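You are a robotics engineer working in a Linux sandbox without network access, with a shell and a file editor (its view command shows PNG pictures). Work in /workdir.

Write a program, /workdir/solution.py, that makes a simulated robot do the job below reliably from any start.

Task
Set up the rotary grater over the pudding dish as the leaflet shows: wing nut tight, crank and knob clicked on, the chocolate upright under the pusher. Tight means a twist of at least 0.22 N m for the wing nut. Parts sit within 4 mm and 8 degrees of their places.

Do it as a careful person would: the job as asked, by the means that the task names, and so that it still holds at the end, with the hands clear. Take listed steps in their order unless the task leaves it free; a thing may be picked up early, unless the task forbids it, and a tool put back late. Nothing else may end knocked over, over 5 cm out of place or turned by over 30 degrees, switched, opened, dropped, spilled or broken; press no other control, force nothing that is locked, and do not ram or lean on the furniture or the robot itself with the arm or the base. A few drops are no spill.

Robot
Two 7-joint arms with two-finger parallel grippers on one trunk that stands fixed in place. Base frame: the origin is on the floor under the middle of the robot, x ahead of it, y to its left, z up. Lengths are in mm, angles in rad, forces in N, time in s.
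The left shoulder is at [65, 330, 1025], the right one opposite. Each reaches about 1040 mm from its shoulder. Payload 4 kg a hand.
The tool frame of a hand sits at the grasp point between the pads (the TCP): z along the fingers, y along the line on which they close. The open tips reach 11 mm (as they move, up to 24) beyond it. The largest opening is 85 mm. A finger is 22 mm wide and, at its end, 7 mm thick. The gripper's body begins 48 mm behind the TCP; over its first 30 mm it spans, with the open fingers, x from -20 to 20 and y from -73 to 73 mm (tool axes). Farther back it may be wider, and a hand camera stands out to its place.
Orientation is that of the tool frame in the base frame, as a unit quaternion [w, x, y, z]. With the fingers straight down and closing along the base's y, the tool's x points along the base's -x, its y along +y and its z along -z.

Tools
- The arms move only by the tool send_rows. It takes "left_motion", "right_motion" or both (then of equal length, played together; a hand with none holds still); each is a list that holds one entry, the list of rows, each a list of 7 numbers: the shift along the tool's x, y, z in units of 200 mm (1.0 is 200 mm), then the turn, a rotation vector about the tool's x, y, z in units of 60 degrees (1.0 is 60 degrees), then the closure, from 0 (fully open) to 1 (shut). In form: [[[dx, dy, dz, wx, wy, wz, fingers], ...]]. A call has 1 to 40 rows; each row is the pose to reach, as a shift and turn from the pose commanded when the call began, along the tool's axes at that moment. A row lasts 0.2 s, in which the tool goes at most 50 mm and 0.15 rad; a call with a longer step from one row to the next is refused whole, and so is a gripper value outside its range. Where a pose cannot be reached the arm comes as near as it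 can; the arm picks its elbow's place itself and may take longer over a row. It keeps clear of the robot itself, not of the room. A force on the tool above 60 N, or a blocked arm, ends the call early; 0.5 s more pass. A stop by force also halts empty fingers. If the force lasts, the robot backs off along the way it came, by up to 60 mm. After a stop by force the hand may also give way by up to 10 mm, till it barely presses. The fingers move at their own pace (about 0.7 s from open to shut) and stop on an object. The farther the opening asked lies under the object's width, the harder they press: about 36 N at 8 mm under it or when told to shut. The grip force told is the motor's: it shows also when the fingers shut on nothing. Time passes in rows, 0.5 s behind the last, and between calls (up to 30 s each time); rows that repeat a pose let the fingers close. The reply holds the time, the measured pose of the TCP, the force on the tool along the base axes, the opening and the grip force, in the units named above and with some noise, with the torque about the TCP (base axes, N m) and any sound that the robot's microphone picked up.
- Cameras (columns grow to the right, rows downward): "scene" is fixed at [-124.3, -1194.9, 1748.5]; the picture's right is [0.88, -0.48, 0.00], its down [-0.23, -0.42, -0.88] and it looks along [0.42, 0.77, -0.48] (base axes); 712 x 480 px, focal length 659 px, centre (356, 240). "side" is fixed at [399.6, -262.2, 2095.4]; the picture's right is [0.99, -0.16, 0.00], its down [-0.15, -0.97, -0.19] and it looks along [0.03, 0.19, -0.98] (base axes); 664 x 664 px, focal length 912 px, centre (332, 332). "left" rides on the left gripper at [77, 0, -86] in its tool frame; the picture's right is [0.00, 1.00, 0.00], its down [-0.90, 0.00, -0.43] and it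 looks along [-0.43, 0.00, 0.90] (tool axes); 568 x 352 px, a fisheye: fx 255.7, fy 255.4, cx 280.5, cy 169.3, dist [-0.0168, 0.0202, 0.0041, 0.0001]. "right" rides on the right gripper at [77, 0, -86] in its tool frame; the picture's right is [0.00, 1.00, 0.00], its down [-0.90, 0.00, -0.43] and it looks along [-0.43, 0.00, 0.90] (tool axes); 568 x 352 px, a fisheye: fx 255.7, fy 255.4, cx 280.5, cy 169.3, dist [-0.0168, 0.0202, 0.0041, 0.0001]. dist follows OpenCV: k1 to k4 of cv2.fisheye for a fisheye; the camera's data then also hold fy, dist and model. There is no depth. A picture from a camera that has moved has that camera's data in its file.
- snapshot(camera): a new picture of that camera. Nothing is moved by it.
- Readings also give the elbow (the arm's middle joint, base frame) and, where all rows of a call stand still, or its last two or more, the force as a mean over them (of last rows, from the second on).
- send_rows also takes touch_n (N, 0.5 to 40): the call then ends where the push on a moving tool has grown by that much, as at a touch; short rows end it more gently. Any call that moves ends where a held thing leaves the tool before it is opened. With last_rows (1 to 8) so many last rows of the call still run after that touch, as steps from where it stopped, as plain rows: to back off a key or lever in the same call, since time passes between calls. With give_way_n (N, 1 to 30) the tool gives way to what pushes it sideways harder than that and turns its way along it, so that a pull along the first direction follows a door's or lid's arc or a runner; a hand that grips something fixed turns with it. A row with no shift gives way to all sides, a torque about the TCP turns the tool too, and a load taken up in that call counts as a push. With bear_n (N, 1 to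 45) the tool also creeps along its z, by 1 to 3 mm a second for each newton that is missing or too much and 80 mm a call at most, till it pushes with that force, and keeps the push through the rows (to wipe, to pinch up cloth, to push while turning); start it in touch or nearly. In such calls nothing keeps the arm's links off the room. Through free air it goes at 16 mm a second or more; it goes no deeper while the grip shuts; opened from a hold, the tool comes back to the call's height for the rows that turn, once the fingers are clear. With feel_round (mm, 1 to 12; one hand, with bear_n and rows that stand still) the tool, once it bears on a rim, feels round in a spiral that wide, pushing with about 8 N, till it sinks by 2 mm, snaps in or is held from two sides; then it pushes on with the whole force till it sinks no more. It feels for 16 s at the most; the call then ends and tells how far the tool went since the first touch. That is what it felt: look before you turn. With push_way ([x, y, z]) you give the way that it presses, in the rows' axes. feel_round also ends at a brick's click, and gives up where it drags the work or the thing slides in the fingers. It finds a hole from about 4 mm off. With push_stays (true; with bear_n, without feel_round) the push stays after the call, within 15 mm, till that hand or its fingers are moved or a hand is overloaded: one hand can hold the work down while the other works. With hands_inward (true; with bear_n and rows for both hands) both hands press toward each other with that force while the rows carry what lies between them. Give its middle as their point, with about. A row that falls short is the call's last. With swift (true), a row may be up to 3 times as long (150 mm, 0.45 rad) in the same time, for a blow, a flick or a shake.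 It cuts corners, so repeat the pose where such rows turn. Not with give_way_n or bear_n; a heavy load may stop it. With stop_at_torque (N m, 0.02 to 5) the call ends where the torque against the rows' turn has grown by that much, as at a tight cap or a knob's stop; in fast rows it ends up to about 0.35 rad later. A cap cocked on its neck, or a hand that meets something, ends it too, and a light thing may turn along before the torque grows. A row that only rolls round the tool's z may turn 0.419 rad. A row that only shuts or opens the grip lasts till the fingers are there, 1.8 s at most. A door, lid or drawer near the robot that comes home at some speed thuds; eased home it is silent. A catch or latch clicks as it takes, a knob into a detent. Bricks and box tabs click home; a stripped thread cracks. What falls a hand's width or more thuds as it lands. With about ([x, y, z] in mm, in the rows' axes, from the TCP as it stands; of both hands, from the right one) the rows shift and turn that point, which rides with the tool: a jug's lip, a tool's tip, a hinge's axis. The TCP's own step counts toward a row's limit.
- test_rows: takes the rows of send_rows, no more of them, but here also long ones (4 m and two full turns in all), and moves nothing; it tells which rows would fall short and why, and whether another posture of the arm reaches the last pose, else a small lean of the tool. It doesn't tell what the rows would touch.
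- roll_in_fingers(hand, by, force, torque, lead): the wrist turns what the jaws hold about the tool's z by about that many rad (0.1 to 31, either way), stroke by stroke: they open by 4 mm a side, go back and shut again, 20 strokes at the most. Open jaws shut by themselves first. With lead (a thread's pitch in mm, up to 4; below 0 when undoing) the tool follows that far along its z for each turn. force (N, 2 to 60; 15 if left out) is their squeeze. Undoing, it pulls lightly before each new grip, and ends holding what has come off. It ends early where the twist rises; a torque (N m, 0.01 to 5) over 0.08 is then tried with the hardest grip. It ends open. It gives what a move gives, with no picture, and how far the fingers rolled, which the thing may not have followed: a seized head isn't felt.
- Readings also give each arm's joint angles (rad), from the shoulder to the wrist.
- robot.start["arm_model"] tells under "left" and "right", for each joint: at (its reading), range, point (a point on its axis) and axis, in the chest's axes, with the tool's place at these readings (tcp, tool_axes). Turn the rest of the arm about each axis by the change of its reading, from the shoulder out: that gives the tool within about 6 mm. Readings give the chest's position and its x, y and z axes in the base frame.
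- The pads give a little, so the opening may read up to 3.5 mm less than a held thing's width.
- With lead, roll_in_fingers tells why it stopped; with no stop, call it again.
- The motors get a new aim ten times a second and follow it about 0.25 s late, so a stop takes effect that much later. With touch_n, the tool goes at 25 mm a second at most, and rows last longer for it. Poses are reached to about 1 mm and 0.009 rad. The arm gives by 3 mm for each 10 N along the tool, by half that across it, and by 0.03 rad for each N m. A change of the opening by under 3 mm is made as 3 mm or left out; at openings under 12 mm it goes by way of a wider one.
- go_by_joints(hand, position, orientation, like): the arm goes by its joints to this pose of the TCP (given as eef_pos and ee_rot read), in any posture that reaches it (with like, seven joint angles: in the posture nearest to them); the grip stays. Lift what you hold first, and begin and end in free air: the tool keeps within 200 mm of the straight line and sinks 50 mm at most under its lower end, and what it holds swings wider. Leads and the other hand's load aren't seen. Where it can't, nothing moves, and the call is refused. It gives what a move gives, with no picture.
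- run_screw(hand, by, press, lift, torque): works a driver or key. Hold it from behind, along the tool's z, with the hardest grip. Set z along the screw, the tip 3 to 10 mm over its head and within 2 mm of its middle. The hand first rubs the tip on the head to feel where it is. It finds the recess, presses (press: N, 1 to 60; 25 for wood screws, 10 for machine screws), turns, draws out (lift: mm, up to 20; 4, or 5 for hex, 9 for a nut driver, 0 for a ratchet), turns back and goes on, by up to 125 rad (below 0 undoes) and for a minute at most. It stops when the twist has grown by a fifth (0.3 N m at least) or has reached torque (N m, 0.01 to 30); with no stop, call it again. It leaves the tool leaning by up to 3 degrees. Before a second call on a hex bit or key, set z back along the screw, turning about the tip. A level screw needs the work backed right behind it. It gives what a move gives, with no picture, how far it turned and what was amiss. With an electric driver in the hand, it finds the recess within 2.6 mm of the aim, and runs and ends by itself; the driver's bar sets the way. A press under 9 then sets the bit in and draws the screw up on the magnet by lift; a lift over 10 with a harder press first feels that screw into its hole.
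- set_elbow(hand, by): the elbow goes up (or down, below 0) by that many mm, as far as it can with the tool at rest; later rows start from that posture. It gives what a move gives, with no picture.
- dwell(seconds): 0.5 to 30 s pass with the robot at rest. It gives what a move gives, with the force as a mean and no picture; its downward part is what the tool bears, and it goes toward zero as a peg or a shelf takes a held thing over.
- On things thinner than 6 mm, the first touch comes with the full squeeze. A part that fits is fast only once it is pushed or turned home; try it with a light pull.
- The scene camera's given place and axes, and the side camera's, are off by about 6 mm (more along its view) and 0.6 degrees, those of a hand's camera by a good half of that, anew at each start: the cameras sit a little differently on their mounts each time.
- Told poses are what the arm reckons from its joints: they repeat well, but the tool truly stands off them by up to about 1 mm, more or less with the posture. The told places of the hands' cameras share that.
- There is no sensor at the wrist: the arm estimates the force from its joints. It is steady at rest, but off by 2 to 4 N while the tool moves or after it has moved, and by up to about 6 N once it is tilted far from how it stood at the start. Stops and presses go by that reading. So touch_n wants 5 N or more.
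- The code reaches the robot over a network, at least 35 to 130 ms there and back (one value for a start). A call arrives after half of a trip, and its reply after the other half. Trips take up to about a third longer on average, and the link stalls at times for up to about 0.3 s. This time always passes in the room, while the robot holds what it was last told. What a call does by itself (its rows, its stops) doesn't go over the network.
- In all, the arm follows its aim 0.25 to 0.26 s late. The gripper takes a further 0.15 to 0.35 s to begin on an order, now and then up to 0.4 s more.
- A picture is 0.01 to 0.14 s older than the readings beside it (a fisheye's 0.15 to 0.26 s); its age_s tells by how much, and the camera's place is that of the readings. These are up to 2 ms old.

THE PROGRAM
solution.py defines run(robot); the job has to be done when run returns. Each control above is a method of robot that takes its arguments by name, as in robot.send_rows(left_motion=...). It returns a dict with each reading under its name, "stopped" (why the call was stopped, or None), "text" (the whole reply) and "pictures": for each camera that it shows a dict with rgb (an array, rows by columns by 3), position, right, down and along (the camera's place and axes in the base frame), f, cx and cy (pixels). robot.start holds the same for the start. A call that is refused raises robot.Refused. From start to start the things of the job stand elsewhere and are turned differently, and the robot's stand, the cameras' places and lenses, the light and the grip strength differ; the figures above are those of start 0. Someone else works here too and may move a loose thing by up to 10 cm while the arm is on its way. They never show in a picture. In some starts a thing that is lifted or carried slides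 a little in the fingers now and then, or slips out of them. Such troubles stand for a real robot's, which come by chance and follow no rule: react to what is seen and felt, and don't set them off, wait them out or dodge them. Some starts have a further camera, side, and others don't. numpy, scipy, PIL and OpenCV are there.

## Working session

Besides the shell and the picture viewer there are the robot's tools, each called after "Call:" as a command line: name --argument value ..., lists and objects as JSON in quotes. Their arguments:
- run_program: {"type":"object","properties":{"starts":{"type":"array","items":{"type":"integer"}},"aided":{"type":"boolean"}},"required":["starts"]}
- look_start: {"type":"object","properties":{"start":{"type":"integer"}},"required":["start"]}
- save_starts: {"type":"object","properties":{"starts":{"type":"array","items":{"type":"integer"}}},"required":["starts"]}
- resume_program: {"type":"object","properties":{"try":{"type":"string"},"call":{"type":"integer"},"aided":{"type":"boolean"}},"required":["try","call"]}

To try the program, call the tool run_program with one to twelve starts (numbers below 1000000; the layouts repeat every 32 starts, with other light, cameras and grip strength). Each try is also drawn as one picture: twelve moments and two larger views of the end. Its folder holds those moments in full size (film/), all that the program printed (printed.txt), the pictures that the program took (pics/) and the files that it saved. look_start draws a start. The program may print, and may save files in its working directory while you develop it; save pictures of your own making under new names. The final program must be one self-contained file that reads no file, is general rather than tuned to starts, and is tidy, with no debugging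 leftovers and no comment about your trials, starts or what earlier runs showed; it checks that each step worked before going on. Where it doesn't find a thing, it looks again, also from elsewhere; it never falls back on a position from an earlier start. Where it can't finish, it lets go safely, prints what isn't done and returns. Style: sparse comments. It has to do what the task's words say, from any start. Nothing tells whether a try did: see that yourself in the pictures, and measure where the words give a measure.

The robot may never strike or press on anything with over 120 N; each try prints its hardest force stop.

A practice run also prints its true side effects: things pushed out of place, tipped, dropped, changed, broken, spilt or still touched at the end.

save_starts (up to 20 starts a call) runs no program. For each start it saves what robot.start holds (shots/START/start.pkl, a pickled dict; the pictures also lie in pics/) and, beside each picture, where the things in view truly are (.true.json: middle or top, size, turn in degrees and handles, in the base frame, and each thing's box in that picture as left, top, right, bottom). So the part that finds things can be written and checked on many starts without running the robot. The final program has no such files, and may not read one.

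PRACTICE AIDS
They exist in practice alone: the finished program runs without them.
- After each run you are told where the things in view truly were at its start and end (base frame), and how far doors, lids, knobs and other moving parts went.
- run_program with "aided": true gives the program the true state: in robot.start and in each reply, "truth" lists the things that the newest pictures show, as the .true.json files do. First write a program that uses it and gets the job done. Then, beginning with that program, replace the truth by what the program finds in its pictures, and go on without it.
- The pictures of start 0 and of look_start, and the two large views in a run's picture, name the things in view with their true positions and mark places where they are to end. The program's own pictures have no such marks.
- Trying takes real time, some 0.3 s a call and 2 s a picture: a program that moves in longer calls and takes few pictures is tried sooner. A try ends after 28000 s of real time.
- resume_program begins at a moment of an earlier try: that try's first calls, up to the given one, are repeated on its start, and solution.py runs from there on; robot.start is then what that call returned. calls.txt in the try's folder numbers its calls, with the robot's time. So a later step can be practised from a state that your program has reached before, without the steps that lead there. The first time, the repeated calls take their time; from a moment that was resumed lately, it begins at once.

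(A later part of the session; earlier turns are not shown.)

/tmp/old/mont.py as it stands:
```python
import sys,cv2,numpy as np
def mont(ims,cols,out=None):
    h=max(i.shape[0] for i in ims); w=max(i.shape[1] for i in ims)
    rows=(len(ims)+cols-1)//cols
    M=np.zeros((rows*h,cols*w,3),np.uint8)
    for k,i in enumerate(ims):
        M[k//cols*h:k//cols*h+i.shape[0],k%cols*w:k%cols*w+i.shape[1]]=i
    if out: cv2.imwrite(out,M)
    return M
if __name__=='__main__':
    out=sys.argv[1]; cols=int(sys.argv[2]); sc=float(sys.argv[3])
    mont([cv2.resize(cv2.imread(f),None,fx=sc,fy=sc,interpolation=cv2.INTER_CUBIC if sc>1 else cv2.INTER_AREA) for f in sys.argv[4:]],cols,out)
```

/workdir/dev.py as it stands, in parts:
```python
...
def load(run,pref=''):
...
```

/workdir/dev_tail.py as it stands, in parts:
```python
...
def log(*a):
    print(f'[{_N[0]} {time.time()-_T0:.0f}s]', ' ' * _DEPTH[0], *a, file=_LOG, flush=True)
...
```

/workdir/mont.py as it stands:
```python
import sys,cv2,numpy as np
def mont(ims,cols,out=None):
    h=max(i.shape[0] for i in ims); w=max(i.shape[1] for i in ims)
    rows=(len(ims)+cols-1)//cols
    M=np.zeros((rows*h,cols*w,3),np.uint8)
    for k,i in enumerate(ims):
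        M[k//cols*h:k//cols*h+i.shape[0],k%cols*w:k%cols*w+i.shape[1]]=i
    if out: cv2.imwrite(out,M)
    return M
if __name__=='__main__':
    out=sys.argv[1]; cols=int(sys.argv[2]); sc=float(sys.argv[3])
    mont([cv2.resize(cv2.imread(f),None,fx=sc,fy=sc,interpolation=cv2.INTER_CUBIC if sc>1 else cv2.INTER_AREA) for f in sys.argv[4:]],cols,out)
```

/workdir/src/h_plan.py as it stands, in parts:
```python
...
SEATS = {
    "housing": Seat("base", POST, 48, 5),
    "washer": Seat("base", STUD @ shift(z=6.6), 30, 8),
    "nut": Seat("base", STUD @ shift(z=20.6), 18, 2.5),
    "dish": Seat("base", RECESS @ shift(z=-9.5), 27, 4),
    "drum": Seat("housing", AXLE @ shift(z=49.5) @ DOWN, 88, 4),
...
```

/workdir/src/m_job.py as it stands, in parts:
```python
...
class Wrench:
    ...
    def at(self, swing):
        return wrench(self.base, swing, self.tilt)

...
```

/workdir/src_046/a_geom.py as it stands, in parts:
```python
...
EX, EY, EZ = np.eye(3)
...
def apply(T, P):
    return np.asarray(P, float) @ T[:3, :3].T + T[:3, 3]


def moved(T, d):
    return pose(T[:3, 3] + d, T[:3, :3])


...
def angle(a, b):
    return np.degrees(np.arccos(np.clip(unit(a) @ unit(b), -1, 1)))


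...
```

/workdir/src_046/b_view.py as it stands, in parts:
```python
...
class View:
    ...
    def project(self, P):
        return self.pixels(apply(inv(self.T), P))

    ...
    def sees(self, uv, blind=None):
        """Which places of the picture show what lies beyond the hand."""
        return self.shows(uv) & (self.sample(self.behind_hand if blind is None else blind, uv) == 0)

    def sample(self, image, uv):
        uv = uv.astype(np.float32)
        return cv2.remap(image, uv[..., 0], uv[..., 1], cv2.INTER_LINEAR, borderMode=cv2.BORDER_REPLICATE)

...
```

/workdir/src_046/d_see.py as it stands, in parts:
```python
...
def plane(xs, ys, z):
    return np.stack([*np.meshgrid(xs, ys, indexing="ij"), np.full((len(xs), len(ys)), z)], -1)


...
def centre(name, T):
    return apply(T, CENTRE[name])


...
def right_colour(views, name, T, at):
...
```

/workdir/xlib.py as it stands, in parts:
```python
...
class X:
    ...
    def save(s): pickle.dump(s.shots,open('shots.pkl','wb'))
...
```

```bash
cd /workdir && cat src/c_parts.py; cat src/h_plan.py
```

```text
# ---------------------------------------------------------------- the parts (mm; each goes into its place along its -z)

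COUNTER = 900
PLATE = 18
PIN = 52.2
POST, STUD, RECESS = shift(29.7, 16, PLATE), shift(29.7, -42.2, PLATE), shift(-37.2, 15.3, PLATE)
AXLE = shift(z=89.5) @ turn(EY, 90)
DOWN = turn(EY, 180)


def base_fittings():
    stud = lathe((2.9, -1), (2.9, 22.6), (2, 24.6), n=12)
    return box(22, 22, -1, 35).at(POST) + stud.at(STUD) + rim(24.8, 0, 32).at(RECESS)


def housing_mesh():
    barrel = lathe((25.4, 27), (25.4, -28.1), (28.2, -28.1), (28.2, 33.1), (6.1, 33.1), (6.1, 27), n=32).at(AXLE)
    outer, inner = rect(40.4, 35.2), rect(33.7, 29)
    neck = loft((outer, 108), (outer, 129.7), (inner, 129.7), (inner, 113))
    tab = box(27.3, 60.3, 0, 6.5).at(shift(y=-41.8)) + rim(3.7, 6.5, 12).at(shift(y=-58.2))
    return box(32.4, 32.2, 0, 63.5) + barrel + neck + tab


def nut_mesh():
    outline = np.array([[7.4, 4], [15, 6], [17, 8], [17, 16.7], [15, 18.7], [11, 18.7], [9, 16.7], [7.4, 11.3]])
    wing = loft((outline, -1.7), (outline, 1.7)).at(turn(EX, 90))
    return lathe((3.1, 0), (8, 0), (8, 11.3), (3.1, 11.3), (3.1, 0), n=16) + wing + wing.at(turn(EZ, 180))


def crank_mesh():
    hub = lathe((12.4, 0), (12.4, 17.3), (11, 19.8))
    return hub + box(60, 15.7, 0, 6.9, 6).at(shift(30)) + lathe((4, 6), (4, 30), n=12).at(shift(PIN))


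def hopper_mesh():
    outer, skirt, inner = rect(47.1, 42.1), rect(42.8, 37.8), rect(33.7, 28.5)
    return loft((inner, 10), (skirt, 10), (skirt, 0), (outer, 0), (outer, 40.3), (inner, 40.3), (inner, 10))


MESH = {
    "base": box(180, 124, 1.8, PLATE, 14) + base_fittings(),
    "housing": housing_mesh(),
    "washer": lathe((3.45, 0), (10.8, 0), (10.8, 7.8), (3.45, 7.8), (3.45, 0)),
    "nut": nut_mesh(),
    "dish": lathe((23.2, 0), (24.3, 9.9), (28.55, 21.7), (28.65, 36.6), (26.7, 36.6), (26.7, 30.4), n=32),
    "drum": lathe((4.55, 0), (4.55, 22.8), (20, 22.8), (22.7, 25.6), (22.7, 78.3), (26.2, 78.3), (26.2, 96), (18.7, 96), (18.7, 50), n=32),
    "rest": box(48, 48, 0, 13),
    "crank": crank_mesh(),
    "knob": lathe((4.6, 12), (4.6, 0), (10.5, 0), (10.5, 22.5), (12.25, 29.4), (10.75, 34.7)),
    "hopper": hopper_mesh(),
    "chocolate": box(22.4, 22.4, 0, 30),
    "pusher": box(31.1, 26.2, 0, 36) + lathe((7, 35), (7, 42.6), (12.6, 42.6), (12.7, 53), (9.2, 56)),
}


def surface_points(mesh, spacing=4):
    points = []
    for a, b, c in mesh.tris:
        n = int(max(np.linalg.norm(b - a), np.linalg.norm(c - a)) / spacing * 1.5) + 1
        i, j = np.triu_indices(n + 1)
        points.append(a + np.outer(i, b - a) / n + np.outer(n - j, c - a) / n)
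    points = np.concatenate(points)
    return points[np.unique(np.round(points / spacing), axis=0, return_index=True)[1]]


CLOUD = {name: surface_points(mesh) for name, mesh in MESH.items()}
CENTRE = {name: P.mean(0) * ((1, 1, 1) if name in ("housing", "crank") else EZ) for name, P in CLOUD.items()}
CENTRE["washer"], CENTRE["chocolate"] = 3.9 * EZ, 15 * EZ
RADIUS = {name: np.linalg.norm(P - CENTRE[name], axis=1).max() for name, P in CLOUD.items()}


def spins(n):
    return [turn(EZ, 360 * k / n) for k in range(n)]


SPINS = {name: spins(n) for name, n in dict(housing=1, washer=24, nut=2, dish=24, drum=24, crank=1, knob=24,
                                            hopper=2, chocolate=4, pusher=2).items()}
ALIKE = SPINS | {name: SPINS[name] + [T @ shift(z=height) @ DOWN for T in SPINS[name]]
                 for name, height in (("washer", 7.8), ("chocolate", 30))}


@cache
def rests(name):
    """The poses in which a part can lie on a flat top, with its centre above the origin; the usual one first."""
    hull = ConvexHull(MESH[name].tris.reshape(-1, 3))
    a, b, c = hull.points[hull.simplices.T]
    faces = hull.equations[np.argsort(-np.linalg.norm(np.cross(b - a, c - a), axis=1), kind="stable")]
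    heights = -(faces[:, :3] @ CENTRE[name] + faces[:, 3])
    feet = CENTRE[name] + heights[:, None] * faces[:, :3]
    stable = (feet @ faces[:, :3].T + faces[:, 3]).max(1) < 0.2
    found = [(EX, 29)] if name == "drum" else [(-EZ, CENTRE[name][2])]
    for down, height in zip(faces[stable, :3], heights[stable]) if name in ALIKE else ():
        if all(angle(down, S[:3, :3] @ d) > 14 or abs(height - h) > 2.5 for d, h in found for S in ALIKE[name]):
            found.append((down, height))
    return [shift(z=h) @ pose(R=Rotation.align_vectors([-EZ], [d])[0].as_matrix()) @ pose(-CENTRE[name]) for d, h in found]


def cloud(at):
    return np.concatenate([np.zeros((1, 3))] + [apply(T, CLOUD[name]) for name, T in at.items()])


def scene(at):
    meshes = [MESH[name].at(T) for name, T in at.items()]
    return sum(meshes[1:], meshes[0])


# ---------------------------------------------------------------- the hand (tool frame)

EYE = shift(76.7, 0, -86) @ turn(EY, -25.5) @ turn(EZ, 90)


def tip_reach(opening):
    return 11 + 0.945 * (np.sqrt(57.1 ** 2 - (opening / 2 - 4.9) ** 2) - 43)


@cache
def hand_boxes(opening):
    """(low corner, high corner) of the boxes that enclose the hand, the fingers first."""
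    tip, y = tip_reach(opening), opening / 2
    knuckle, knee = 62 + 0.15 * opening, 62 + 0.3 * opening
    side = [((-11, y, tip - 38), (11, y + 7.5, tip)),
            ((-16, y, tip - 52), (16, y + 31, tip - 38)),
            ((-20, y / 2, -50), (20, (y + 31 + knuckle) / 2, tip - 52)),
            ((-20, 0, -knee - 8), (20, knuckle, -50))]
    mirrored = [((a[0], -b[1], a[2]), (b[0], -a[1], b[2])) for a, b in side]
    body = [((-20, -40, -100), (20, 40, -48)), ((-39, -25, -310), (39, 25, -100)), ((-25, -39, -310), (25, 39, -100)),
            ((-56, -17, -123), (-30, 17, -81)), ((60, -17, -118), (101, 17, -79)), ((38, -46, -163), (83, 46, -139))]
    return np.array([b for pair in zip(side, mirrored) for b in pair] + body, float)


def hand_screen(opening):
    """Triangles of what the hand hides from its own camera."""
    boxes = hand_boxes(opening)[:9] + np.array([[-1.2], [1.2]])
    return np.concatenate([box(*(b - a)[:2], a[2], b[2]).at(shift(*(a + b)[:2] / 2)).tris for a, b in boxes])


def finger_mesh():
    """The edges of the fully open fingers that the hand's camera shows best."""
    a, b, c, d = vec(11, 49.04, 7.06), vec(11, 44.16, 6.5), vec(11, 41.11, 6.88), vec(-11, 42.82, 10.46)
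    e, f, g = vec(-11, 42.75, -29), vec(11, 44.11, -27.09), vec(11, 49.77, -27.17)
    spans = [(a, c, 0.12, 0.88)] * 4 + [(c, d, 0.12, 0.85), (f, g, 0.1, 0.9)] * 2 + [(d, e, 0.1, 0.6), (b, f, 0.05, 0.9), (a, g, 0.03, 0.25)]
    edges = np.array([[p + s0 * (q - p), p + s1 * (q - p)] for p, q, s0, s1 in spans])
    edges = np.r_[edges, edges * vec(1, -1, 1)]
    return Mesh(np.zeros((0, 3, 3)), edges, np.tile([EX, -EX], (len(edges), 1, 1)))


def hand_clearance(T, opening, points):
    """Distance of the nearest point from the hand at T; the fingers may come 3 mm nearer than the rest."""
    P = apply(inv(T), points)
    P = P[(np.abs(P[:, 0] - 22) < 95) & (np.abs(P[:, 1]) < 100) & (P[:, 2] < 40)].astype(np.float32)
    if not len(P):
        return 15
    boxes = hand_boxes(opening).astype(np.float32)
    out = np.maximum(boxes[:, :1] - P, P - boxes[:, 1:])
    free = np.sqrt((np.maximum(out, 0) ** 2).sum(2).min(1))
    return min(15, np.where(free > 0, free + 3 * (np.arange(len(free)) < 2), -5).min())


@cache
def hand_corners(opening):
    boxes = hand_boxes(opening)
    return np.stack([boxes[:, k, range(3)] for k in np.ndindex(2, 2, 2)], 1)


# ---------------------------------------------------------------- ways to take a part and bring it to its place

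def across(heading, height):
    return shift(z=height) @ turn(EZ, heading + 90) @ DOWN


def endwise(height):
    return shift(z=height) @ turn(EX, 90)


# the tool's pose in the part, the width there, how far the pads may reach beyond, cost
PINCHES = {
    "housing": [(across(90, 122), 35.2, 9, 0), (across(0, 124), 40.4, 5, 10), (across(90, 89.5), 56.4, 15, 20),
                (across(90, 42), 32.2, 15, 20), (across(0, 42), 32.4, 15, 20)],
    "washer": [(across(0, 5.5), 21.6, 4.2, 0)],
    "nut": [(across(90, 6), 16, 4.7, 0), (across(0, 13), 34, 9, 12)],
    "dish": [(across(0, 29), 57.3, 10, 0)],
    "drum": [(across(0, 90), 52.4, 11, 0)],
    "crank": [(across(90, 11), 24.8, 9.5, 0), (endwise(9.9), 19.8, 8, 10)] + [(across(a, 13.5), 24.8, 5, 5) for a in (0, 30, 60, 120, 150)],
    "knob": [(across(0, 26), 24.5, 8, 0), (endwise(17.5), 34.7, 15, 15)],
    "hopper": [(across(90, 29), 42.1, 12, 0), (across(0, 29), 47.1, 12, 0)],
    "chocolate": [(across(0, 25), 22.4, 5, 0)],
    "pusher": [(across(90, 29), 26.2, 6, 0), (across(0, 29), 31.1, 6, 0)],
}
PLAY = 12

# in the leaflet's order: what a part sits on, its pose there, how far before that it starts its way in,
# and how far short of it the part may stop when it has gone in
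Seat = namedtuple("Seat", "parent pose lead slack")
SEATS = {
    "housing": Seat("base", POST, 48, 5),
    "washer": Seat("base", STUD @ shift(z=6.6), 30, 8),
    "nut": Seat("base", STUD @ shift(z=20.6), 18, 2.5),
    "dish": Seat("base", RECESS @ shift(z=-9.5), 27, 4),
    "drum": Seat("housing", AXLE @ shift(z=49.5) @ DOWN, 88, 4),
    "crank": Seat("housing", AXLE @ shift(z=34.5), 28, 7),
    "knob": Seat("crank", shift(PIN, 0, 7.5), 35, 7),
    "hopper": Seat("housing", shift(z=119), 24, 4),
    "chocolate": Seat("housing", shift(z=140), 30, 5),
    "pusher": Seat("housing", shift(z=142.5), 29, 5),
}
CLICKED = ("crank", "knob")

# a pose for the part, its way out, a cost, and a line along which the fingers should not close, as long as that costs
Goal = namedtuple("Goal", "pose out cost shunned", defaults=[np.zeros(3)])
Plan = namedtuple("Plan", "cost arm name width held pick goal poses postures")


def pinches(name, T):
    """The pinches for a part at T; a wing nut that has fallen over is taken by its wing tips, just above the top."""
    if name != "nut" or T[2, 2] > 0.9 or abs(T[2, 0]) > 0.5:
        return PINCHES[name]
    x, y, z = apply(T, (0, 0, 12))
    return PINCHES[name] + [(inv(T) @ shift(x, y) @ across(heading(T[:3, 0]), z), 34, z - apply(T, CLOUD[name])[:, 2].min() - 1.3, 12)]


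def earlier(name):
    return list(SEATS)[:list(SEATS).index(name)]


def later(name):
    return list(SEATS)[list(SEATS).index(name) + 1:]


def seat_of(name, at, loose):
    parent = SEATS[name].parent
    return (seat_of(parent, at, loose) if parent in loose else at[parent]) @ SEATS[name].pose


def seat_goals(name, at, loose):
    T = seat_of(name, at, loose)
    if name == "chocolate":  # the fingers always come close to the hopper's rim; let go across the drum, it lands askew
        return [Goal(T @ S, T[:3, 2] * SEATS[name].lead, -30, 20 * T[:3, 1]) for S in SPINS[name]]
    ways = [(S, 0) for S in SPINS[name]]
    if name == "nut":  # it bottoms after whole turns, and has to do so where the fingers can bear on its wings' faces
        ways = [(S @ turn(EZ, a), 8 * (a in (-60, 45))) for S in SPINS[name] for a in range(-60, 46, 15)]
    return [Goal(T @ S, T[:3, 2] * SEATS[name].lead, cost) for S, cost in ways]


def pinch(frame, tilt, width, room):
    """The tool's pose in a part's frame; a tilt above 0 brings the hand's camera over the part."""
    down = vec(-np.sin(np.radians(tilt)), 0, np.cos(np.radians(tilt)))
    tip = tip_reach(width)
    middle, corner = vec(0, 0, tip - 9), vec(-11 * np.clip(tilt / 20, -1, 1), 0, tip)
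    reach = 11 * abs(down[0]) + 9 * max(down[2], 0)
    spot = middle
    if abs(tilt) < 80 and reach > room:
        spot = middle + (corner - middle) * min(1, (reach - room) / ((corner - middle) @ down))
    return frame @ turn(EY, tilt) @ pose(-spot)


def lean(T):
    return angle(T[:3, 2], -EZ)


def awkward(T, free):
    """Cost of a tool pose with so much room round the hand: leaning, with the camera low, or in a tight spot."""
    return 0.06 * lean(T) + 8 * max(0, -T[2, 0]) + 60 / max(free - 3, 0.5) - 5


def upward(T):
    return [moved(T, h * EZ) for h in (0, 20, 40, 60)]


def way_in(T, out):
    return [T, T @ shift(z=-30), moved(T, out / 2)] + upward(moved(T, out))[:3]


class Planner:
    """Plans for one part among the things `at` their poses; `holder` is the arm that has it already."""

    def __init__(self, cell, name, at, holder=None, mounted=()):
        self.cell, self.name, self.start, self.holder = cell, name, at[name], holder
        self.others = cloud({k: T for k, T in at.items() if k != name})
        self.loose = cKDTree(cloud({k: T for k, T in at.items() if k != name and k in cell.loose and k not in mounted}))
        self.bare = {arm: cell.space(arm, self.others, hand_balls(50), alone=True) for arm in cell.arms}
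        self.known = {}

    def room_for(self, poses, opening):
        if not any(arm.chain.within_reach(poses[0]) for arm in self.cell.arms):
            return 0
        corners = np.array([apply(T, hand_corners(opening)[2:]) for T in poses])
        free = min(room_gap(self.cell.walls, corners).min() - 4, corners[..., 2].min() - COUNTER + 1)
        for T in poses:
            if free > 4:
                free = min(free, hand_clearance(T, opening, self.others))
        return free

    def picks(self, G, width):
        """(cost, tool pose, the part in the tool's frame) for the pinch G on each like side of the part."""
        own = apply(self.start, CLOUD[self.name])
        for S in ALIKE[self.name]:
            T = self.start @ S @ G
            if T[2, 2] > -0.3 or abs(T[2, 1]) > 0.72:
                continue
            tips = np.r_[hand_corners(width)[:2], hand_corners(width + PLAY)[:2]]
            back = max(0, COUNTER + 1.2 - apply(T, tips)[..., 2].min()) / -T[2, 2]
            T = T @ shift(z=-back)
            free = self.room_for(upward(T), width + PLAY) if back < 7 else 0
            if free > 4 and min(hand_clearance(A, width + PLAY, own) for A in upward(T)[:2]) > 3:
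                yield awkward(T, free) + back + 10 * T[2, 1] ** 2, T, inv(G @ shift(z=-round(back, 1)))

    def places(self, held, width, goals):
        for goal in goals:
            T = goal.pose @ inv(held)
            free = self.room_for(way_in(T, goal.out), width + PLAY - 3) if T[2, 2] < -0.03 else 0
            if free > 4:
                yield awkward(T, free) + goal.cost + abs(goal.shunned @ T[:3, 1]), goal

    def open_to_part(self, goal):
        swept = [apply(moved(goal.pose, s * goal.out), CLOUD[self.name]) for s in (0, 0.5, 1)]
        return self.loose.query(np.concatenate(swept), distance_upper_bound=7)[0].min() > 6

    def grips(self):
        """(cost, width, tool pose, the part in the tool's frame) for all ways to take the part."""
        if self.holder:
            return [(0, round(self.holder.opening), self.holder.T, self.holder.held)]
        return [(cost + c, width, T, held)
                for frame, width, room, cost in pinches(self.name, self.start)
                for flip in ((0, 180) if len(SPINS[self.name]) == 1 else (0,))
                for tilt in range(-170, 171, 10)
                for c, T, held in self.picks(pinch(frame @ turn(EZ, flip), tilt, width, room), width)]

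    def options(self, goals):
        goals, places, found = [goal for goal in goals if self.open_to_part(goal)], {}, []
        for cost, width, T, held in self.grips() if goals else ():
            key = (held.round(1) + 0).tobytes()
            if key not in places:
                places[key] = list(self.places(held, width, goals))
            for c, goal in places[key]:
                turned = 3 - np.trace((T @ held)[:3, :3].T @ goal.pose[:3, :3])
                found.append((cost + c + turned, width, T, held, goal))
        return sorted(found, key=lambda option: option[0])

    def carry(self, space, pick, held, goal, long_way):
        """Tool poses that lift the part, take it low across the counter and bring it before its place."""
        first, last = moved(pick @ held, 40 * EZ), moved(goal.pose, goal.out)
        spin, way = rotvec(last @ inv(first)), last[:3, 3] - first[:3, 3]
        if long_way:
            spin = spin - 2 * np.pi * unit(spin)
        lifts, found = np.arange(0, 221, 20), []
        spare = max(0, 8 - (room_gap(space.room, apply(first @ inv(held), space.hand[:, :3])) - space.hand[:, 3]).min())
        for bend in (0, 70, -70, 140, -140):
            n = int(max(np.hypot(np.linalg.norm(way), 2.3 * bend) / 70, np.linalg.norm(spin) / 0.45)) + 1
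            s = np.linspace(0, 1, 3 * n + 1)[:, None]
            track = first[:3, 3] + s * way + 4 * s * (1 - s) * bend * unit(np.cross(EZ, way))
            if bend and not self.cell.over_counter(track[1:-1], 20).all():
                continue
            line = np.array([pose(p, rot(t * spin) @ first[:3, :3]) @ inv(held) for p, t in zip(track, s)])
            grid = np.array([shift(z=h) for h in lifts]) @ line[:, None]
            free = (space.hand_room(grid, spare) > 7) & space.chain.within_reach(grid)
            stretches = [free[max(k - 3, 0):k + 4].all(0) for k in range(0, len(line), 3)]
            if all(stretch.any() for stretch in stretches):
                poses = [column[stretch.argmax()] for column, stretch in zip(grid[::3], stretches)]
                found.append((np.mean([(T @ held)[2, 3] for T in poses]) + 0.15 * abs(bend), poses + [line[-1]]))
                if found[-1][0] < track[:, 2].mean() + 35:
                    break
        return min(found, key=lambda f: f[0])[1] if found else None

    def stage(self, arm, T):
        key = arm.side, T.round(1).tobytes()
            self.known[key] = self.bare[arm].postures(T, 14)

    def best(self, goals, also=None, effort=120):
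        """The easiest plan that brings the part to one of the goals, or None."""
        best, tries = None, 0
        for cost, width, pick, held, goal in self.options(goals):
            if tries > effort or best and (cost > best.cost or tries > 10):
                break
            for arm in [self.holder] if self.holder else self.cell.arms:
                ends = [(arm.q[None], np.zeros(1)) if self.holder else self.stage(arm, pick)]
                if len(ends[0][0]):
                    ends.append(self.stage(arm, goal.pose @ inv(held)))
                if not len(ends[-1][0]) or best and cost + sum(c.min() for _, c in ends) > best.cost:
                    continue
                tries += 1
                space = self.cell.space(arm, self.others, hand_balls(width, apply(held, CLOUD[self.name])), alone=True)
                for long_way in (False, True) if gap(pick @ held, goal.pose)[1] > 100 else (False,):
                    poses = self.carry(space, pick, held, goal, long_way)
                    if poses is None:
                        continue
                    stages = [space.postures(T, 14) for T in poses[:-1]] + [self.stage(arm, poses[-1])]
                    postures, strain = space.thread([ends[0], *stages, ends[1]], arm.q)
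                    plan = Plan(cost + strain + 12 * self.cell.setbacks[self.name, arm], arm, self.name, width, held, pick, goal, poses, postures)
                    if plan.cost < (best.cost if best else np.inf) and (also is None or also(plan)):
                        best = plan
        return best


def in_the_way(plan, at):
    """The things, nearest first, that the plan's hand or part comes close to."""
    poses = upward(plan.pick) + way_in(plan.goal.pose @ inv(plan.held), plan.goal.out)
    swept = cKDTree(np.concatenate([apply(T @ plan.held, CLOUD[plan.name]) for T in poses[4:]]))
    free = {}
    for name, T in at.items():
        P = apply(T, CLOUD[name])
        free[name] = min(swept.query(P)[0].min() - 2, *(hand_clearance(A, plan.width + PLAY, P) for A in poses))
    return sorted((name for name in free if free[name] < 8), key=free.get)


def disc(middle, radius):
    return np.concatenate([np.c_[middle[:2] + circle(r), np.full(24, COUNTER)] for r in np.linspace(10, radius, 5)])


def swept(plan):
    """Points of the hand and the part where they pass low over the counter."""
    poses = upward(plan.pick) + way_in(plan.goal.pose @ inv(plan.held), plan.goal.out)
    P = np.concatenate([apply(T, np.r_[hand_corners(plan.width + PLAY).reshape(-1, 3), apply(plan.held, CLOUD[plan.name])]) for T in poses])
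    return P[P[:, 2] < COUNTER + 75]


def wrench(base, swing, tilt):
    """The tool's pose on the wing nut, swung round the stud from the side away from the post."""
    return base @ STUD @ shift(z=16.5) @ turn(EZ, swing - 90) @ DOWN @ turn(EY, tilt) @ shift(7.5, 0, -2 - tip_reach(16))


def backing(drum):
    """(cost, tool pose) in which two fingers, 36 mm apart, rest against the end of the drum's collar."""
    along = heading(-drum[:3, 2])
    for roll, tilt, flip in product((0, 20, -20, 40, -40), (0, 20, 40), (0, 180)):
        R = turn(EZ, along + 180) @ turn(EX, roll) @ DOWN @ turn(EY, tilt) @ turn(EZ, flip)
        T = pose(apply(drum, (0, 0, 96))) @ R @ shift(z=(3 if tilt else 12) - tip_reach(36))
        depth = apply(inv(drum) @ T, hand_corners(36)[:2])[..., 2].min() - 96
        yield abs(roll) / 8 + tilt / 8, moved(T, -depth * drum[:3, 2])
```

```bash
cd /workdir && sed -n 1,315p src/d_see.py | grep -n "def right_colour" -B22 -A28; cat src/i_cell.py; cat dev.py
```

```text
180-def settled(name, T, at):
181-    """T, raised or lowered until the part touches the counter, the base's plate or the floor of its recess."""
182-    P = apply(T, CLOUD[name])
183-    sunk = np.linalg.norm((P - (at["base"] @ RECESS)[:3, 3])[:, :2], axis=1) < 26
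184-    return moved(T, (COUNTER + PLATE * over_plate(P, at, -2) - 9.5 * sunk - P[:, 2]).max() * EZ)
185-
186-
187-def resting(name, T, top=COUNTER):
188-    """The pose nearest to T in which the part rests on a top so high."""
189-    down = -T[2, :3]
190-    options = [rest @ S for rest in rests(name)[name == "drum":] for S in ALIKE[name]]
191-    rest = min(options, key=lambda A: angle(-A[2, :3], down))
192-    R = rot(np.radians(angle(-rest[2, :3], down)) * unit(np.cross(T[:3, :3] @ -rest[2, :3], -EZ))) @ T[:3, :3]
193-    return pose(vec(*centre(name, T)[:2], top + centre(name, rest)[2]) - R @ CENTRE[name], R)
194-
195-
196-# the ranges of redness and of lightness
197-RED, GREY, BLACK = ((0.2, 1), (0, 200)), ((-1, 0.3), (30, 200)), ((-1, 0.3), (0, 68))
198-COLOURS = dict(base=RED, housing=GREY, washer=BLACK, nut=GREY, dish=((-1, 0.5), (0, 200)), drum=((-1, 0.45), (30, 200)),
199-               crank=RED, knob=BLACK, hopper=GREY, chocolate=((-1, 0.42), (0, 68)), pusher=RED)
200-
201-
202:def right_colour(views, name, T, at):
203-    samples = [np.zeros((0, 2))]
204-    for view, hiding in zip(views, screens(views, name, T, at)):
205-        P = apply(T, CLOUD[name][::3])
206-        uv = view.project(P)[None]
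207-        seen = view.sees(uv)
208-        for tris in hiding[1:]:
209-            seen &= ~hidden(P, tris, view.T[:3, 3])
210-        r, g, _ = view.sample(view.rgb, uv)[seen].T
211-        samples.append(np.c_[(r - g) / (r + g + 1), view.sample(view.channels, uv)[seen][:, 0]])
212-    samples = np.concatenate(samples)
213-    if not len(samples):
214-        return False
215-    low, high = np.transpose(COLOURS[name])
216-    sheen = vec(0.15, 0) * over_plate(centre(name, T), at, 5)  # the red plate tints what lies on it
217-    colour = np.median(samples, 0)
218-    return bool(((low < colour) & (colour < high + sheen)).all())
219-
220-
221-def stands(name, T, at):
222-    """Does the part rest on the counter or on the base's plate, and not inside that?"""
223-    middle = centre(name, T)
224-    if name == "base" or top_under(name, T) == COUNTER and not over_plate(middle, at, -3):
225-        return True
226-    return over_plate(middle, at, 2) and middle[2] > COUNTER + PLATE
227-
228-
229-def overlap(name, T, at):
230-    """Does the part at T stand where one of the others is?"""


# ---------------------------------------------------------------- getting about

PARKED = {side: pose((150, 300 * s, 1150)) @ turn(EZ, 90 * s) @ DOWN for side, s in (("left", 1), ("right", -1))}


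def aimed(spot, yaw, down, distance):
    """Tool pose whose camera looks at the spot along this heading, so many degrees below the level."""
    R = (turn(EZ, yaw + 180) @ DOWN @ turn(EY, 115.5 - down))[:3, :3]
    return pose(spot - R @ (vec(77, 0, -86) + distance * vec(-0.43, 0, 0.9)), R)


class Cell:
    """The robot, the furniture, and where the parts were last seen."""

    def __init__(self, robot):
        self.robot, self.reply = robot, robot.start
        self.right, self.left = self.arms = [Arm(self, side) for side in ("right", "left")]
        self.at, self.loose = {}, set(SEATS)
        self.corner = self.room = None
        self.snapped, self.busy, self.setbacks = False, None, Counter()

    def call(self, name, **given):
        self.reply = getattr(self.robot, name)(**given)
        self.snapped |= "snap" in self.reply["text"].partition("heard")[2]
        for arm in self.arms:
            if arm.holds:
                self.at[arm.holds] = arm.T @ arm.held
        return self.reply

    @property
    def walls(self):
        return {name: planes for name, planes in self.room.items() if name != "counter"}

    def other(self, arm):
        return self.left if arm is self.right else self.right

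    def over_counter(self, P, margin=0):
        P = P[..., :2] - self.corner
        return ((P > vec(-48, 0) + margin) & (P < vec(302, 525) - margin)).all(-1)

    def on_counter(self, x, y, z=0):
        return vec(*(self.corner + (x, y)), COUNTER + z)

    def obstacles(self):
        if not self.at:
            return np.array([self.on_counter(x, y, 130) for x in range(-40, 300, 15) for y in range(0, 525, 15)])
        return cloud({name: T for name, T in self.at.items() if name not in (self.right.holds, self.left.holds)})

    def space(self, arm, points=None, hand=None, alone=False):
        other = self.other(arm)
        balls = line_of_balls(other.chain.shoulder - 280 * EZ, other.chain.shoulder, 70, 6)
        if not alone:
            C, r = arm_balls(other.chain, other.q, hand_balls(other.opening))
            balls = np.r_[np.c_[C[0], r], balls]
        if hand is None:
            hand = hand_balls(arm.opening, apply(arm.held, CLOUD[arm.holds]) if arm.holds else None)
        return Space(arm.chain, hand, self.room, balls, self.obstacles() if points is None else points)

    def travel(self, arm, T, posture=None):
        """Round all obstacles to the tool pose T."""
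        space = self.space(arm)
        if posture is None:
            Q, cost = space.postures(T, 14)
            if not len(Q):
                raise Trouble(f"the {arm.side} arm can't reach its goal")
            posture = Q[(cost + 2 * np.linalg.norm(Q - arm.q, axis=1)).argmin()]
        path = space.route(arm.q, posture)
        if path is None:
            raise NoWay(f"the {arm.side} arm finds no free way")
        stops = [q for a, b in zip(path, path[1:]) for q in np.linspace(a, b, int(np.abs(b - a)[:6].max() / 0.8) + 2)[1:]]
        for q in stops[:-1]:
            arm.hop(q)
        arm.hop(posture, T)

    def parked(self, arm):
        return gap(arm.T, PARKED[arm.side])[0] < 10

    def park(self, arm):
        other = self.other(arm)
        try:
            if not self.parked(arm):
                self.travel(arm, PARKED[arm.side])
        except NoWay:
            if self.parked(other) or other.holds:
                raise
            for each in (other, arm):
                self.travel(each, PARKED[each.side])

    def withdraw(self, arm):
        """Out from among the things, by the straight ways that leave hand and arm most room."""
        points, space = self.obstacles(), self.space(arm)
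        for _ in range(4):
            T = arm.T
            if space.hand_room(T) > 14 and T[2, 3] > COUNTER + 65 and space.link_room(T, arm.q) > 8:
                return

            def room(way):
                poses = [moved(T, d * way) for d in (4, 10, 20, 35)]
                close = sum(min(hand_clearance(A, round(arm.opening), points), 9) for A in poses)
                links = space.link_room(poses[-1], arm.q)
                return 2 * close + space.hand_room(poses[-1]) / 2 + 5 * way[2] + min(links, 25) / 2 + 6 * min(links - 10, 0)

            back, ahead = -T[:3, 2], unit(T[:3, 2] * vec(1, 1, 0))
            ways = [unit(way) for way in (back, EZ, back + EZ, back + T[:3, 0], back - T[:3, 0], EZ + ahead / 2, EZ - EY / 2)]
            arm.move(moved(T, 35 * max(ways, key=room)), step=10, touch_n=15)

    def viewpoint(self, arm, spot, yaw, down, distance):
        """(cost, tool pose, posture) from which the arm sees the spot about as asked, with nothing in between."""
        space, options = self.space(arm), [(np.inf, None, None)]
        for turned, steeper, farther in product(range(-180, 180, 30), (0, -20, 20), (0, 50)):
            T = aimed(spot, yaw + turned, down + steeper, distance + farther)
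            sight = spot + np.arange(45, 140, 10)[:, None] * unit((T @ EYE)[:3, 3] - spot)
            cost = abs(turned) / 8 + abs(steeper) / 4 + farther / 10
            cost += 30 * (distance < 250 and space.things.query(sight)[0].min() < 15)
            if cost < min(o[0] for o in options) and T[2, 3] > COUNTER + 50 and space.hand_room(T) > 15:
                Q, effort = space.postures(T)
                effort = cost + effort + np.linalg.norm(Q - arm.q, axis=1)
                options += [(c, T, q) for c, q in zip(effort, Q)]
        return min(options, key=lambda o: o[0])

    def look_at(self, arm, spot, yaw, down, distance):
        """A list with the picture, or an empty one if there is no place to take it from."""
        _, T, posture = self.viewpoint(arm, spot, yaw, down, distance)
        if T is None:
            return []
        self.travel(arm, T, posture)
        return [arm.look()]

    def survey(self, arm, stops):
        self.park(self.other(arm))
        arm.open_to(85)
        return [view for x, y, yaw in stops for view in self.look_at(arm, self.on_counter(x, y), yaw, 85, 290)]

    def look_closely(self, spot, yaw=0, down=70):
        """As look_at, from near, with the arm that gets there more easily."""
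        distance = max(170, (COUNTER + 172 - spot[2]) / np.sin(np.radians(down)))
        arm = min(self.arms, key=lambda a: self.viewpoint(a, spot, yaw, down, distance)[0] + 10 * self.parked(a))
        self.park(self.other(arm))
        arm.open_to(85)
        return self.look_at(arm, spot, yaw, down, distance)
import glob,pickle,json,sys
for f in sorted(glob.glob('/workdir/src/[a-z]_*.py')): exec(compile(open(f).read(),f,'exec'))
from mont import mont
np.set_printoptions(precision=2,suppress=True,linewidth=160)
def step6(d): return pose(d[:3],rot(np.asarray(d[3:])/57.3))
def overlay(v,items,c=None,w=120,out=360,gam=0.7,screens=()):
    if c is None: c=v.project(apply(items[0][1],(items[0][0].tris.reshape(-1,3).min(0)+items[0][0].tris.reshape(-1,3).max(0))/2))
    sc=out/w
    M=np.array([[sc,0,out/2-sc*c[0]],[0,sc,out/2-sc*c[1]]])
    im=cv2.warpAffine(np.ascontiguousarray(v.pic['rgb'][...,::-1]),M,(out,out),flags=cv2.INTER_CUBIC)
    im=(255*(im/255.)**gam).astype(np.uint8)
    for m,T in items:
        idx,s,n,o=v.edge_points(m,T,screens,step=max(1,5/sc))
        P=m.edges[idx,0]+s*(m.edges[idx,1]-m.edges[idx,0])
        for q,oo in zip(v.project(apply(T,P))*sc+M[:,2],o):
            cv2.circle(im,(int(q[0]*16),int(q[1]*16)),10,(0,255,0) if oo else (255,255,0),-1,cv2.LINE_AA,4)
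    return im
def shapefit(views,build,p0,fixed=(),iters=(6,4,3,2,2,1.5,1.5),mount=None,prior=3.,quiet=False,screens=()):
    """build(p)->(mesh,T); p dict; keys m0..m5 = mount of all views"""
    p=dict(p0); keys=[k for k in p if k not in fixed]
    def setm(p):
        if 'm0' in p:
            for v in views: v.mount=step6([p[f'm{i}'] for i in range(6)])
    for reach in iters:
        setm(p); m,T=build(p); obs=[]
        for v in views:
            idx,s,n,o=v.edge_points(m,T,screens)
            if len(idx)==0: continue
            P=m.edges[idx,0]+s*(m.edges[idx,1]-m.edges[idx,0]); uv=v.project(apply(T,P))
            d,st=v.find_edges(uv,n,reach); obs.append((v,idx,s,n,uv+d[:,None]*n,st/(st+5)))
        def res(p):
            setm(p); m,T=build(p)
            return np.concatenate([((v.project(apply(T,m.edges[idx,0]+s*(m.edges[idx,1]-m.edges[idx,0])))-q)*n).sum(1) for v,idx,s,n,q,w in obs])
        w0=np.concatenate([o[-1] for o in obs]); r=res(p)
        J=np.stack([(res({**p,k:p[k]+0.01})-r)/0.01 for k in keys],1); dx=np.zeros(len(keys))
        off=np.array([p[k]-p0[k] for k in keys])
        for _ in range(6):
            e=r+J@dx; w=w0/(1+(e/(0.25*reach))**2)**2
            H=J.T@(J*w[:,None])+np.eye(len(keys))*10/prior**2
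            dx=-np.linalg.solve(H,J.T@(w*r)+off*10/prior**2)
        for k,d in zip(keys,dx): p[k]+=d
    setm(p)
    if not quiet: print('n',len(r),'med',np.median(abs(e)).round(2),{k:round(float(v),2) for k,v in p.items()})
    return p
def load(run,pref=''):
    run=str(run); d=glob.glob(f'/workdir/runs/{int(run.split(":")[0]):03d}_start{run.split(":")[1] if ":" in run else "*"}')[0]
    if glob.glob(d+'/shots.pkl'): S=pickle.load(open(d+'/shots.pkl','rb'))
    else:
        S=[]
        with open(d+'/log.pkl','rb') as f:
            while f.peek(1): S.append(pickle.load(f))
    def mk(s):
        c=s['cam']
        return View(s['pic'],s.get('mount'),apply(s[c],hand_screen(s['op'][c=='right'])) if c in('left','right') else None)
    return [(s,mk(s)) for s in S if s['tag'].startswith(pref)]
def start(s): return pickle.load(open(f'/workdir/shots/{s}/start.pkl','rb'))
def truth(s):
    T={}
    for f in glob.glob(f'/workdir/shots/{s}/pics/*.true.json'):
        for t in json.load(open(f))['things']: T[t['name']]=t
    return T
def stand(s):
    T=truth(s)
    for n,c in (('small burner cap',(569,-452)),('fridge door',(311,531)),('oven mode dial',(335,-429)),('front left knob',(443,-524))):
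        if n in T: return np.array(T[n]['centre'][:2])-c
    return {2:vec(50,50),25:vec(50,100)}[s]
def rectify(v,x0,x1,y0,y1,z=900,res=1.):
    X,Y=np.meshgrid(np.arange(x1,x0,-res),np.arange(y1,y0,-res),indexing='ij')
    P=np.stack([X,Y,0*X+z],-1); uv=v.project(P); ok=v.shows(uv,1)&(apply(inv(v.T),P)[...,2]>0)
    return (v.sample(v.rgb,uv)*ok[...,None])[...,::-1].astype(np.uint8).copy()
def wire(v,lines,sc=1.5):
    im=cv2.resize(np.ascontiguousarray(v.pic['rgb'][...,::-1]),None,fx=sc,fy=sc,interpolation=cv2.INTER_CUBIC); im=(255*(im/255.)**0.75).astype(np.uint8)
    for a,b in lines:
        P=np.linspace(a,b,40); ok=apply(inv(v.T),P)[:,2]>10
        if ok.sum()>1: cv2.polylines(im,[((v.project(P[ok])+0.5)*sc).astype(np.int32)],False,(0,255,0),1)
    return im
def boxlines(lo,hi):
    import itertools
    C=[np.array(c,float) for c in itertools.product(*zip(lo,hi))]
    return [(a,b) for i,a in enumerate(C) for b in C[i+1:] if (a!=b).sum()==1]
```

```bash
cd /workdir && cat > v/neck.py <<'E'
from dev import *
import itertools
def col(views,name,T,at):
    samples=[np.zeros((0,3))]
    for view in views:
        P=apply(T,plane(np.arange(-6,7,2),np.arange(-6,7,2),30).reshape(-1,3)); uv=view.project(P)[None]; seen=view.sees(uv)
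        r,g,b=view.sample(view.rgb,uv)[seen].T; ch=view.sample(view.channels,uv)[seen]
        samples.append(np.c_[(r-g)/(r+g+1),ch[:,0],(ch[:,1]-0.6*ch[:,2])/ch[:,0]])
    s=np.concatenate(samples); return np.median(s,0) if len(s) else None
ims=[]
for st in (11,85,91,29,1,6):
    L=load(f'49:{st}')
    for s,v in L:
        t={x['name']:x for x in s['truth'] or []}; S=s['state']; at=S['at']
        if 'housing' in S['loose'] or 'knob' in S['loose'] or 'chocolate' not in at: continue
        T=moved(at['housing']@SEATS['chocolate'].pose,-27.3*EZ); top=apply(T,30*EZ); d=v.T[:3,3]-top
        if np.linalg.norm(d)>230 or angle(d,EZ)>30: continue
        if any(a[2] for a in S['arms'].values()): continue
        c=t.get('chocolate chunk'); inside=c is not None and c['centre'][2]>1030
        h=t.get('grater hopper'); hop=h is not None and h['centre'][2]>1030
        if hop and inside and int(s['tag'].split('@')[1])%7: continue
        a2={k:A for k,A in at.items() if k!='chocolate'}
        print(st,s['tag'],'hopper',hop,'inside',inside,'ang',round(angle(d,EZ)),'colour',right_colour([v],'chocolate',T,a2),col([v],'chocolate',T,a2))
E
./py v/neck.py | awk '{k=$1" "$4" "$6; if (n[k]++<2) print}' | cut -c1-150
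```

```text
11 aim_hopper@590 hopper True inside False ang 19 colour True [ 0.09 20.15 -0.06]
11 aim_chocolate@616 hopper True inside True ang 4 colour True [0.17 9.99 0.33]
11 confirm_chocolate@623 hopper True inside True ang 4 colour True [0.24 6.54 0.39]
11 take_chocolate@705 hopper False inside True ang 20 colour True [ 0.16 27.23  0.44]
11 aim_hopper@751 hopper True inside False ang 22 colour True [ 0.11 13.94  0.  ]
11 take_chocolate@865 hopper False inside True ang 19 colour True [ 0.27 16.68  0.55]
85 aim_hopper@496 hopper True inside False ang 29 colour True [ 0.16 11.08  0.13]
85 confirm_chocolate@539 hopper True inside True ang 5 colour True [0.23 9.49 0.39]
85 confirm_chocolate@560 hopper True inside True ang 5 colour True [0.27 7.9  0.5 ]
85 take_chocolate@611 hopper False inside True ang 21 colour True [ 0.32 15.61  0.71]
85 aim_hopper@657 hopper True inside False ang 20 colour True [ 0.17 13.27  0.07]
85 take_chocolate@774 hopper False inside True ang 26 colour True [ 0.27 20.13  0.57]
91 aim_hopper@449 hopper True inside False ang 19 colour True [ 0.13 11.58 -0.  ]
91 confirm_chocolate@490 hopper True inside True ang 5 colour True [ 0.17 11.09  0.29]
91 confirm_chocolate@511 hopper True inside True ang 6 colour True [ 0.15 11.55  0.26]
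91 take_chocolate@564 hopper False inside True ang 21 colour True [ 0.23 22.34  0.47]
91 aim_hopper@611 hopper True inside False ang 21 colour True [ 0.13 10.69 -0.01]
91 take_chocolate@724 hopper False inside True ang 14 colour True [ 0.27 16.39  0.58]
29 aim_hopper@545 hopper True inside False ang 28 colour True [0.13 8.41 0.04]
29 confirm_chocolate@581 hopper True inside True ang 6 colour True [0.18 5.05 0.36]
29 confirm_chocolate@602 hopper True inside True ang 6 colour True [0.25 4.43 0.49]
29 take_chocolate@655 hopper False inside True ang 26 colour True [ 0.16 29.11  0.37]
29 aim_hopper@701 hopper True inside False ang 28 colour True [ 0.12 13.49 -0.06]
29 take_chocolate@813 hopper False inside True ang 26 colour True [ 0.16 30.38  0.36]
1 aim_hopper@513 hopper True inside False ang 13 colour True [ 0.09 16.88 -0.1 ]
1 confirm_chocolate@560 hopper True inside True ang 6 colour True [0.19 8.5  0.3 ]
1 confirm_chocolate@581 hopper True inside True ang 6 colour True [0.2  9.39 0.31]
1 take_chocolate@627 hopper False inside True ang 20 colour True [ 0.27 16.67  0.57]
1 aim_hopper@675 hopper True inside False ang 21 colour True [ 0.09  8.78 -0.08]
1 take_chocolate@787 hopper False inside True ang 20 colour True [ 0.27 16.72  0.59]
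6 aim_hopper@464 hopper True inside False ang 6 colour True [ 0.08 16.56 -0.01]
6 confirm_chocolate@504 hopper True inside True ang 6 colour True [0.16 9.62 0.3 ]
6 confirm_chocolate@525 hopper True inside True ang 5 colour True [0.2  9.63 0.39]
6 take_chocolate@575 hopper False inside True ang 13 colour True [ 0.24 19.9   0.51]
6 aim_hopper@620 hopper True inside False ang 11 colour True [ 0.08 15.83 -0.04]
6 take_chocolate@730 hopper False inside True ang 13 colour True [ 0.25 19.63  0.52]
```

```bash
cd /workdir && ls runs | awk -F_ '{n[$1]++} END{for(k in n) printf "%s:%d ",k,n[k]}' | tr ' ' '\n' | sort | tail -14 | tr '\n' ' '; cat > v/neck.py <<'E'
from dev import *
import os
def hue(view,P):
    uv=view.project(P); ch=view.sample(view.channels,uv[None])[0]
    m=ch.mean(0); return (m[1]-0.6*m[2])/m[0], m[0]
rows=[]
for d in sorted(glob.glob('runs/04[03469]_start*')):
    if not os.path.exists(d+'/log.pkl'): continue
    r,st=d[5:8],d.split('start')[1]
    L=load(f'{r}:{st}'); out={}
    for s,v in L:
        S=s['state']; at=S['at']
        if 'housing' in S['loose'] or 'knob' in S['loose'] or 'chocolate' not in at or s['cam'] not in ('left','right'): continue
        if 'pusher' not in S['loose'] or any(a[2] for a in S['arms'].values()): continue
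        T=moved(at['housing']@SEATS['chocolate'].pose,-27.3*EZ); top=apply(T,30*EZ); dd=v.T[:3,3]-top
        if np.linalg.norm(dd)>260 or angle(dd,EZ)>45 or not v.sees(v.project(top[None])[None]).all(): continue
        inside=centre('chocolate',at['chocolate'])[2]>1030; hop=centre('hopper',at['hopper'])[2]>1030
        h,l=hue(v,apply(T,plane(np.arange(-6,7,1),np.arange(-6,7,1),30).reshape(-1,3)))
        R=np.array([(x,y,40.3) for x in (-20,20) for y in range(-14,15,2)]+[(x,y,40.3) for y in (-17.5,17.5) for x in range(-16,17,2)]) if hop else np.array([(x,y,10.7) for x in (-18.5,18.5) for y in range(-14,15,2)]+[(x,y,10.7) for y in (-16,16) for x in range(-16,17,2)])
        h0,l0=hue(v,apply(at['housing']@SEATS['hopper'].pose,R))
        rows.append((int(r),int(st),inside,hop,angle(dd,EZ),h,h0,l,l0))
    del L
A=np.array(rows,float); np.save('v/neck.npy',A)
for ins in (0,1):
  for hop in (0,1):
    for lo,hi in ((0,15),(15,30),(30,45)):
        B=A[(A[:,2]==ins)&(A[:,3]==hop)&(A[:,4]>=lo)&(A[:,4]<hi)]
        if len(B): print('inside',ins,'hopper',hop,lo,hi,len(B),'hue',np.percentile(B[:,5],[0,5,50,95,100]),'rel',np.percentile(B[:,5]-B[:,6],[0,5,50,95,100]))
E
timeout 550 ./py v/neck.py
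```

```text
036:12 037:12 038:12 039:12 040:8 041:6 042:8 043:12 044:8 045:8 046:12 047:1 048:1 049:12 inside 0 hopper 0 15 30 3 hue [0.42 0.43 0.45 0.52 0.53] rel [0.43 0.43 0.43 0.5  0.51]
inside 0 hopper 0 30 45 6 hue [0.37 0.37 0.46 0.5  0.5 ] rel [0.39 0.39 0.47 0.49 0.49]
inside 0 hopper 1 0 15 8 hue [-0.1  -0.1  -0.06 -0.03 -0.03] rel [-0.04 -0.03  0.01  0.02  0.03]
inside 0 hopper 1 15 30 52 hue [-0.09 -0.09 -0.01  0.51  0.64] rel [-0.04 -0.03  0.02  0.51  0.54]
inside 0 hopper 1 30 45 20 hue [-0.09 -0.08  0.49  0.61  0.66] rel [-0.15 -0.15  0.48  0.54  0.56]
inside 1 hopper 0 0 15 10 hue [0.42 0.45 0.55 0.59 0.59] rel [0.45 0.46 0.57 0.62 0.63]
inside 1 hopper 0 15 30 32 hue [0.36 0.36 0.46 0.57 0.71] rel [0.33 0.35 0.44 0.61 0.66]
inside 1 hopper 1 0 15 922 hue [0.01 0.22 0.31 0.46 0.62] rel [-0.04  0.29  0.36  0.48  0.64]
inside 1 hopper 1 15 30 40 hue [0.15 0.19 0.31 0.51 0.61] rel [0.19 0.23 0.36 0.51 0.55]
inside 1 hopper 1 30 45 1 hue [0.31 0.31 0.31 0.31 0.31] rel [0.3 0.3 0.3 0.3 0.3]
```

```bash
cd /workdir && cat > v/neck2.py <<'E'
import numpy as np
np.set_printoptions(precision=2,suppress=True,linewidth=160)
A=np.load('v/neck.npy'); rel=A[:,5]-A[:,6]
print(A[(A[:,2]==0)&(rel>0.12)]); print(A[(A[:,2]==1)&(rel<0.24)])
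E
./py v/neck2.py
```

```text
[[40.    5.    0.    1.   37.74  0.53 -0.01 16.11 62.07]
 [40.    5.    0.    1.   34.64  0.5  -0.01 17.96 73.07]
 [40.    5.    0.    1.   33.41  0.48  0.   18.21 75.38]
 [40.    5.    0.    1.   34.88  0.66  0.1  16.31 62.7 ]
 [40.    5.    0.    1.   34.04  0.6   0.09 19.21 75.78]
 [40.    5.    0.    1.   32.66  0.58  0.1  19.01 78.26]
 [40.    5.    0.    1.   29.33  0.51  0.   16.26 68.1 ]
 [40.    5.    0.    1.   28.09  0.6   0.09 17.4  80.39]
 [40.    5.    0.    1.   37.84  0.5  -0.01 16.81 62.98]
 [40.    5.    0.    1.   34.45  0.48 -0.01 18.04 73.63]
 [40.    5.    0.    1.   33.51  0.49  0.01 17.72 75.64]
 [40.    5.    0.    1.   34.72  0.61  0.11 17.26 63.25]
 [40.    5.    0.    1.   33.92  0.58  0.1  19.46 75.86]
 [40.    5.    0.    1.   32.71  0.56  0.1  18.87 77.9 ]
 [40.    5.    0.    1.   29.31  0.51  0.   15.77 68.01]
 [40.    5.    0.    1.   28.05  0.64  0.09 16.43 80.02]
 [49.   11.    0.    0.   30.81  0.5   0.01 22.35 73.79]
 [49.   11.    0.    0.   29.06  0.53  0.02 18.66 63.48]
 [49.   11.    0.    0.   33.02  0.5   0.01 21.92 76.96]
 [49.   11.    0.    0.   29.85  0.45  0.03 20.64 58.96]
 [49.   11.    0.    0.   29.84  0.42 -0.01 21.78 64.27]
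 [49.   11.    0.    0.   35.43  0.42 -0.03 23.81 71.94]
 [49.   11.    0.    0.   30.54  0.37 -0.02 23.78 60.59]
 [49.   11.    0.    0.   30.92  0.5   0.01 23.11 77.64]
 [49.   11.    0.    0.   34.57  0.38 -0.02 26.49 73.53]
 [49.   85.    0.    1.   28.08  0.18  0.04  8.09 89.28]]
[[ 40.     5.     1.     1.     8.29   0.03   0.07  95.23  69.95]
 [ 40.     5.     1.     1.    10.83   0.09   0.1   62.61  78.07]
 [ 40.     5.     1.     1.    11.61   0.01   0.01  45.96  77.06]
 [ 40.     5.     1.     1.    11.28   0.09   0.11  55.69  76.63]
 [ 49.    13.     1.     1.    17.76   0.18  -0.03  13.63  87.49]
 [ 49.    29.     1.     1.    25.88   0.19  -0.04  18.56 103.01]
 [ 49.    29.     1.     1.     5.15   0.2   -0.03  16.44  98.88]
 [ 49.    29.     1.     1.    25.91   0.15  -0.04  20.48 100.89]
 [ 49.     6.     1.     1.     6.32   0.19  -0.04  13.   100.87]]
```

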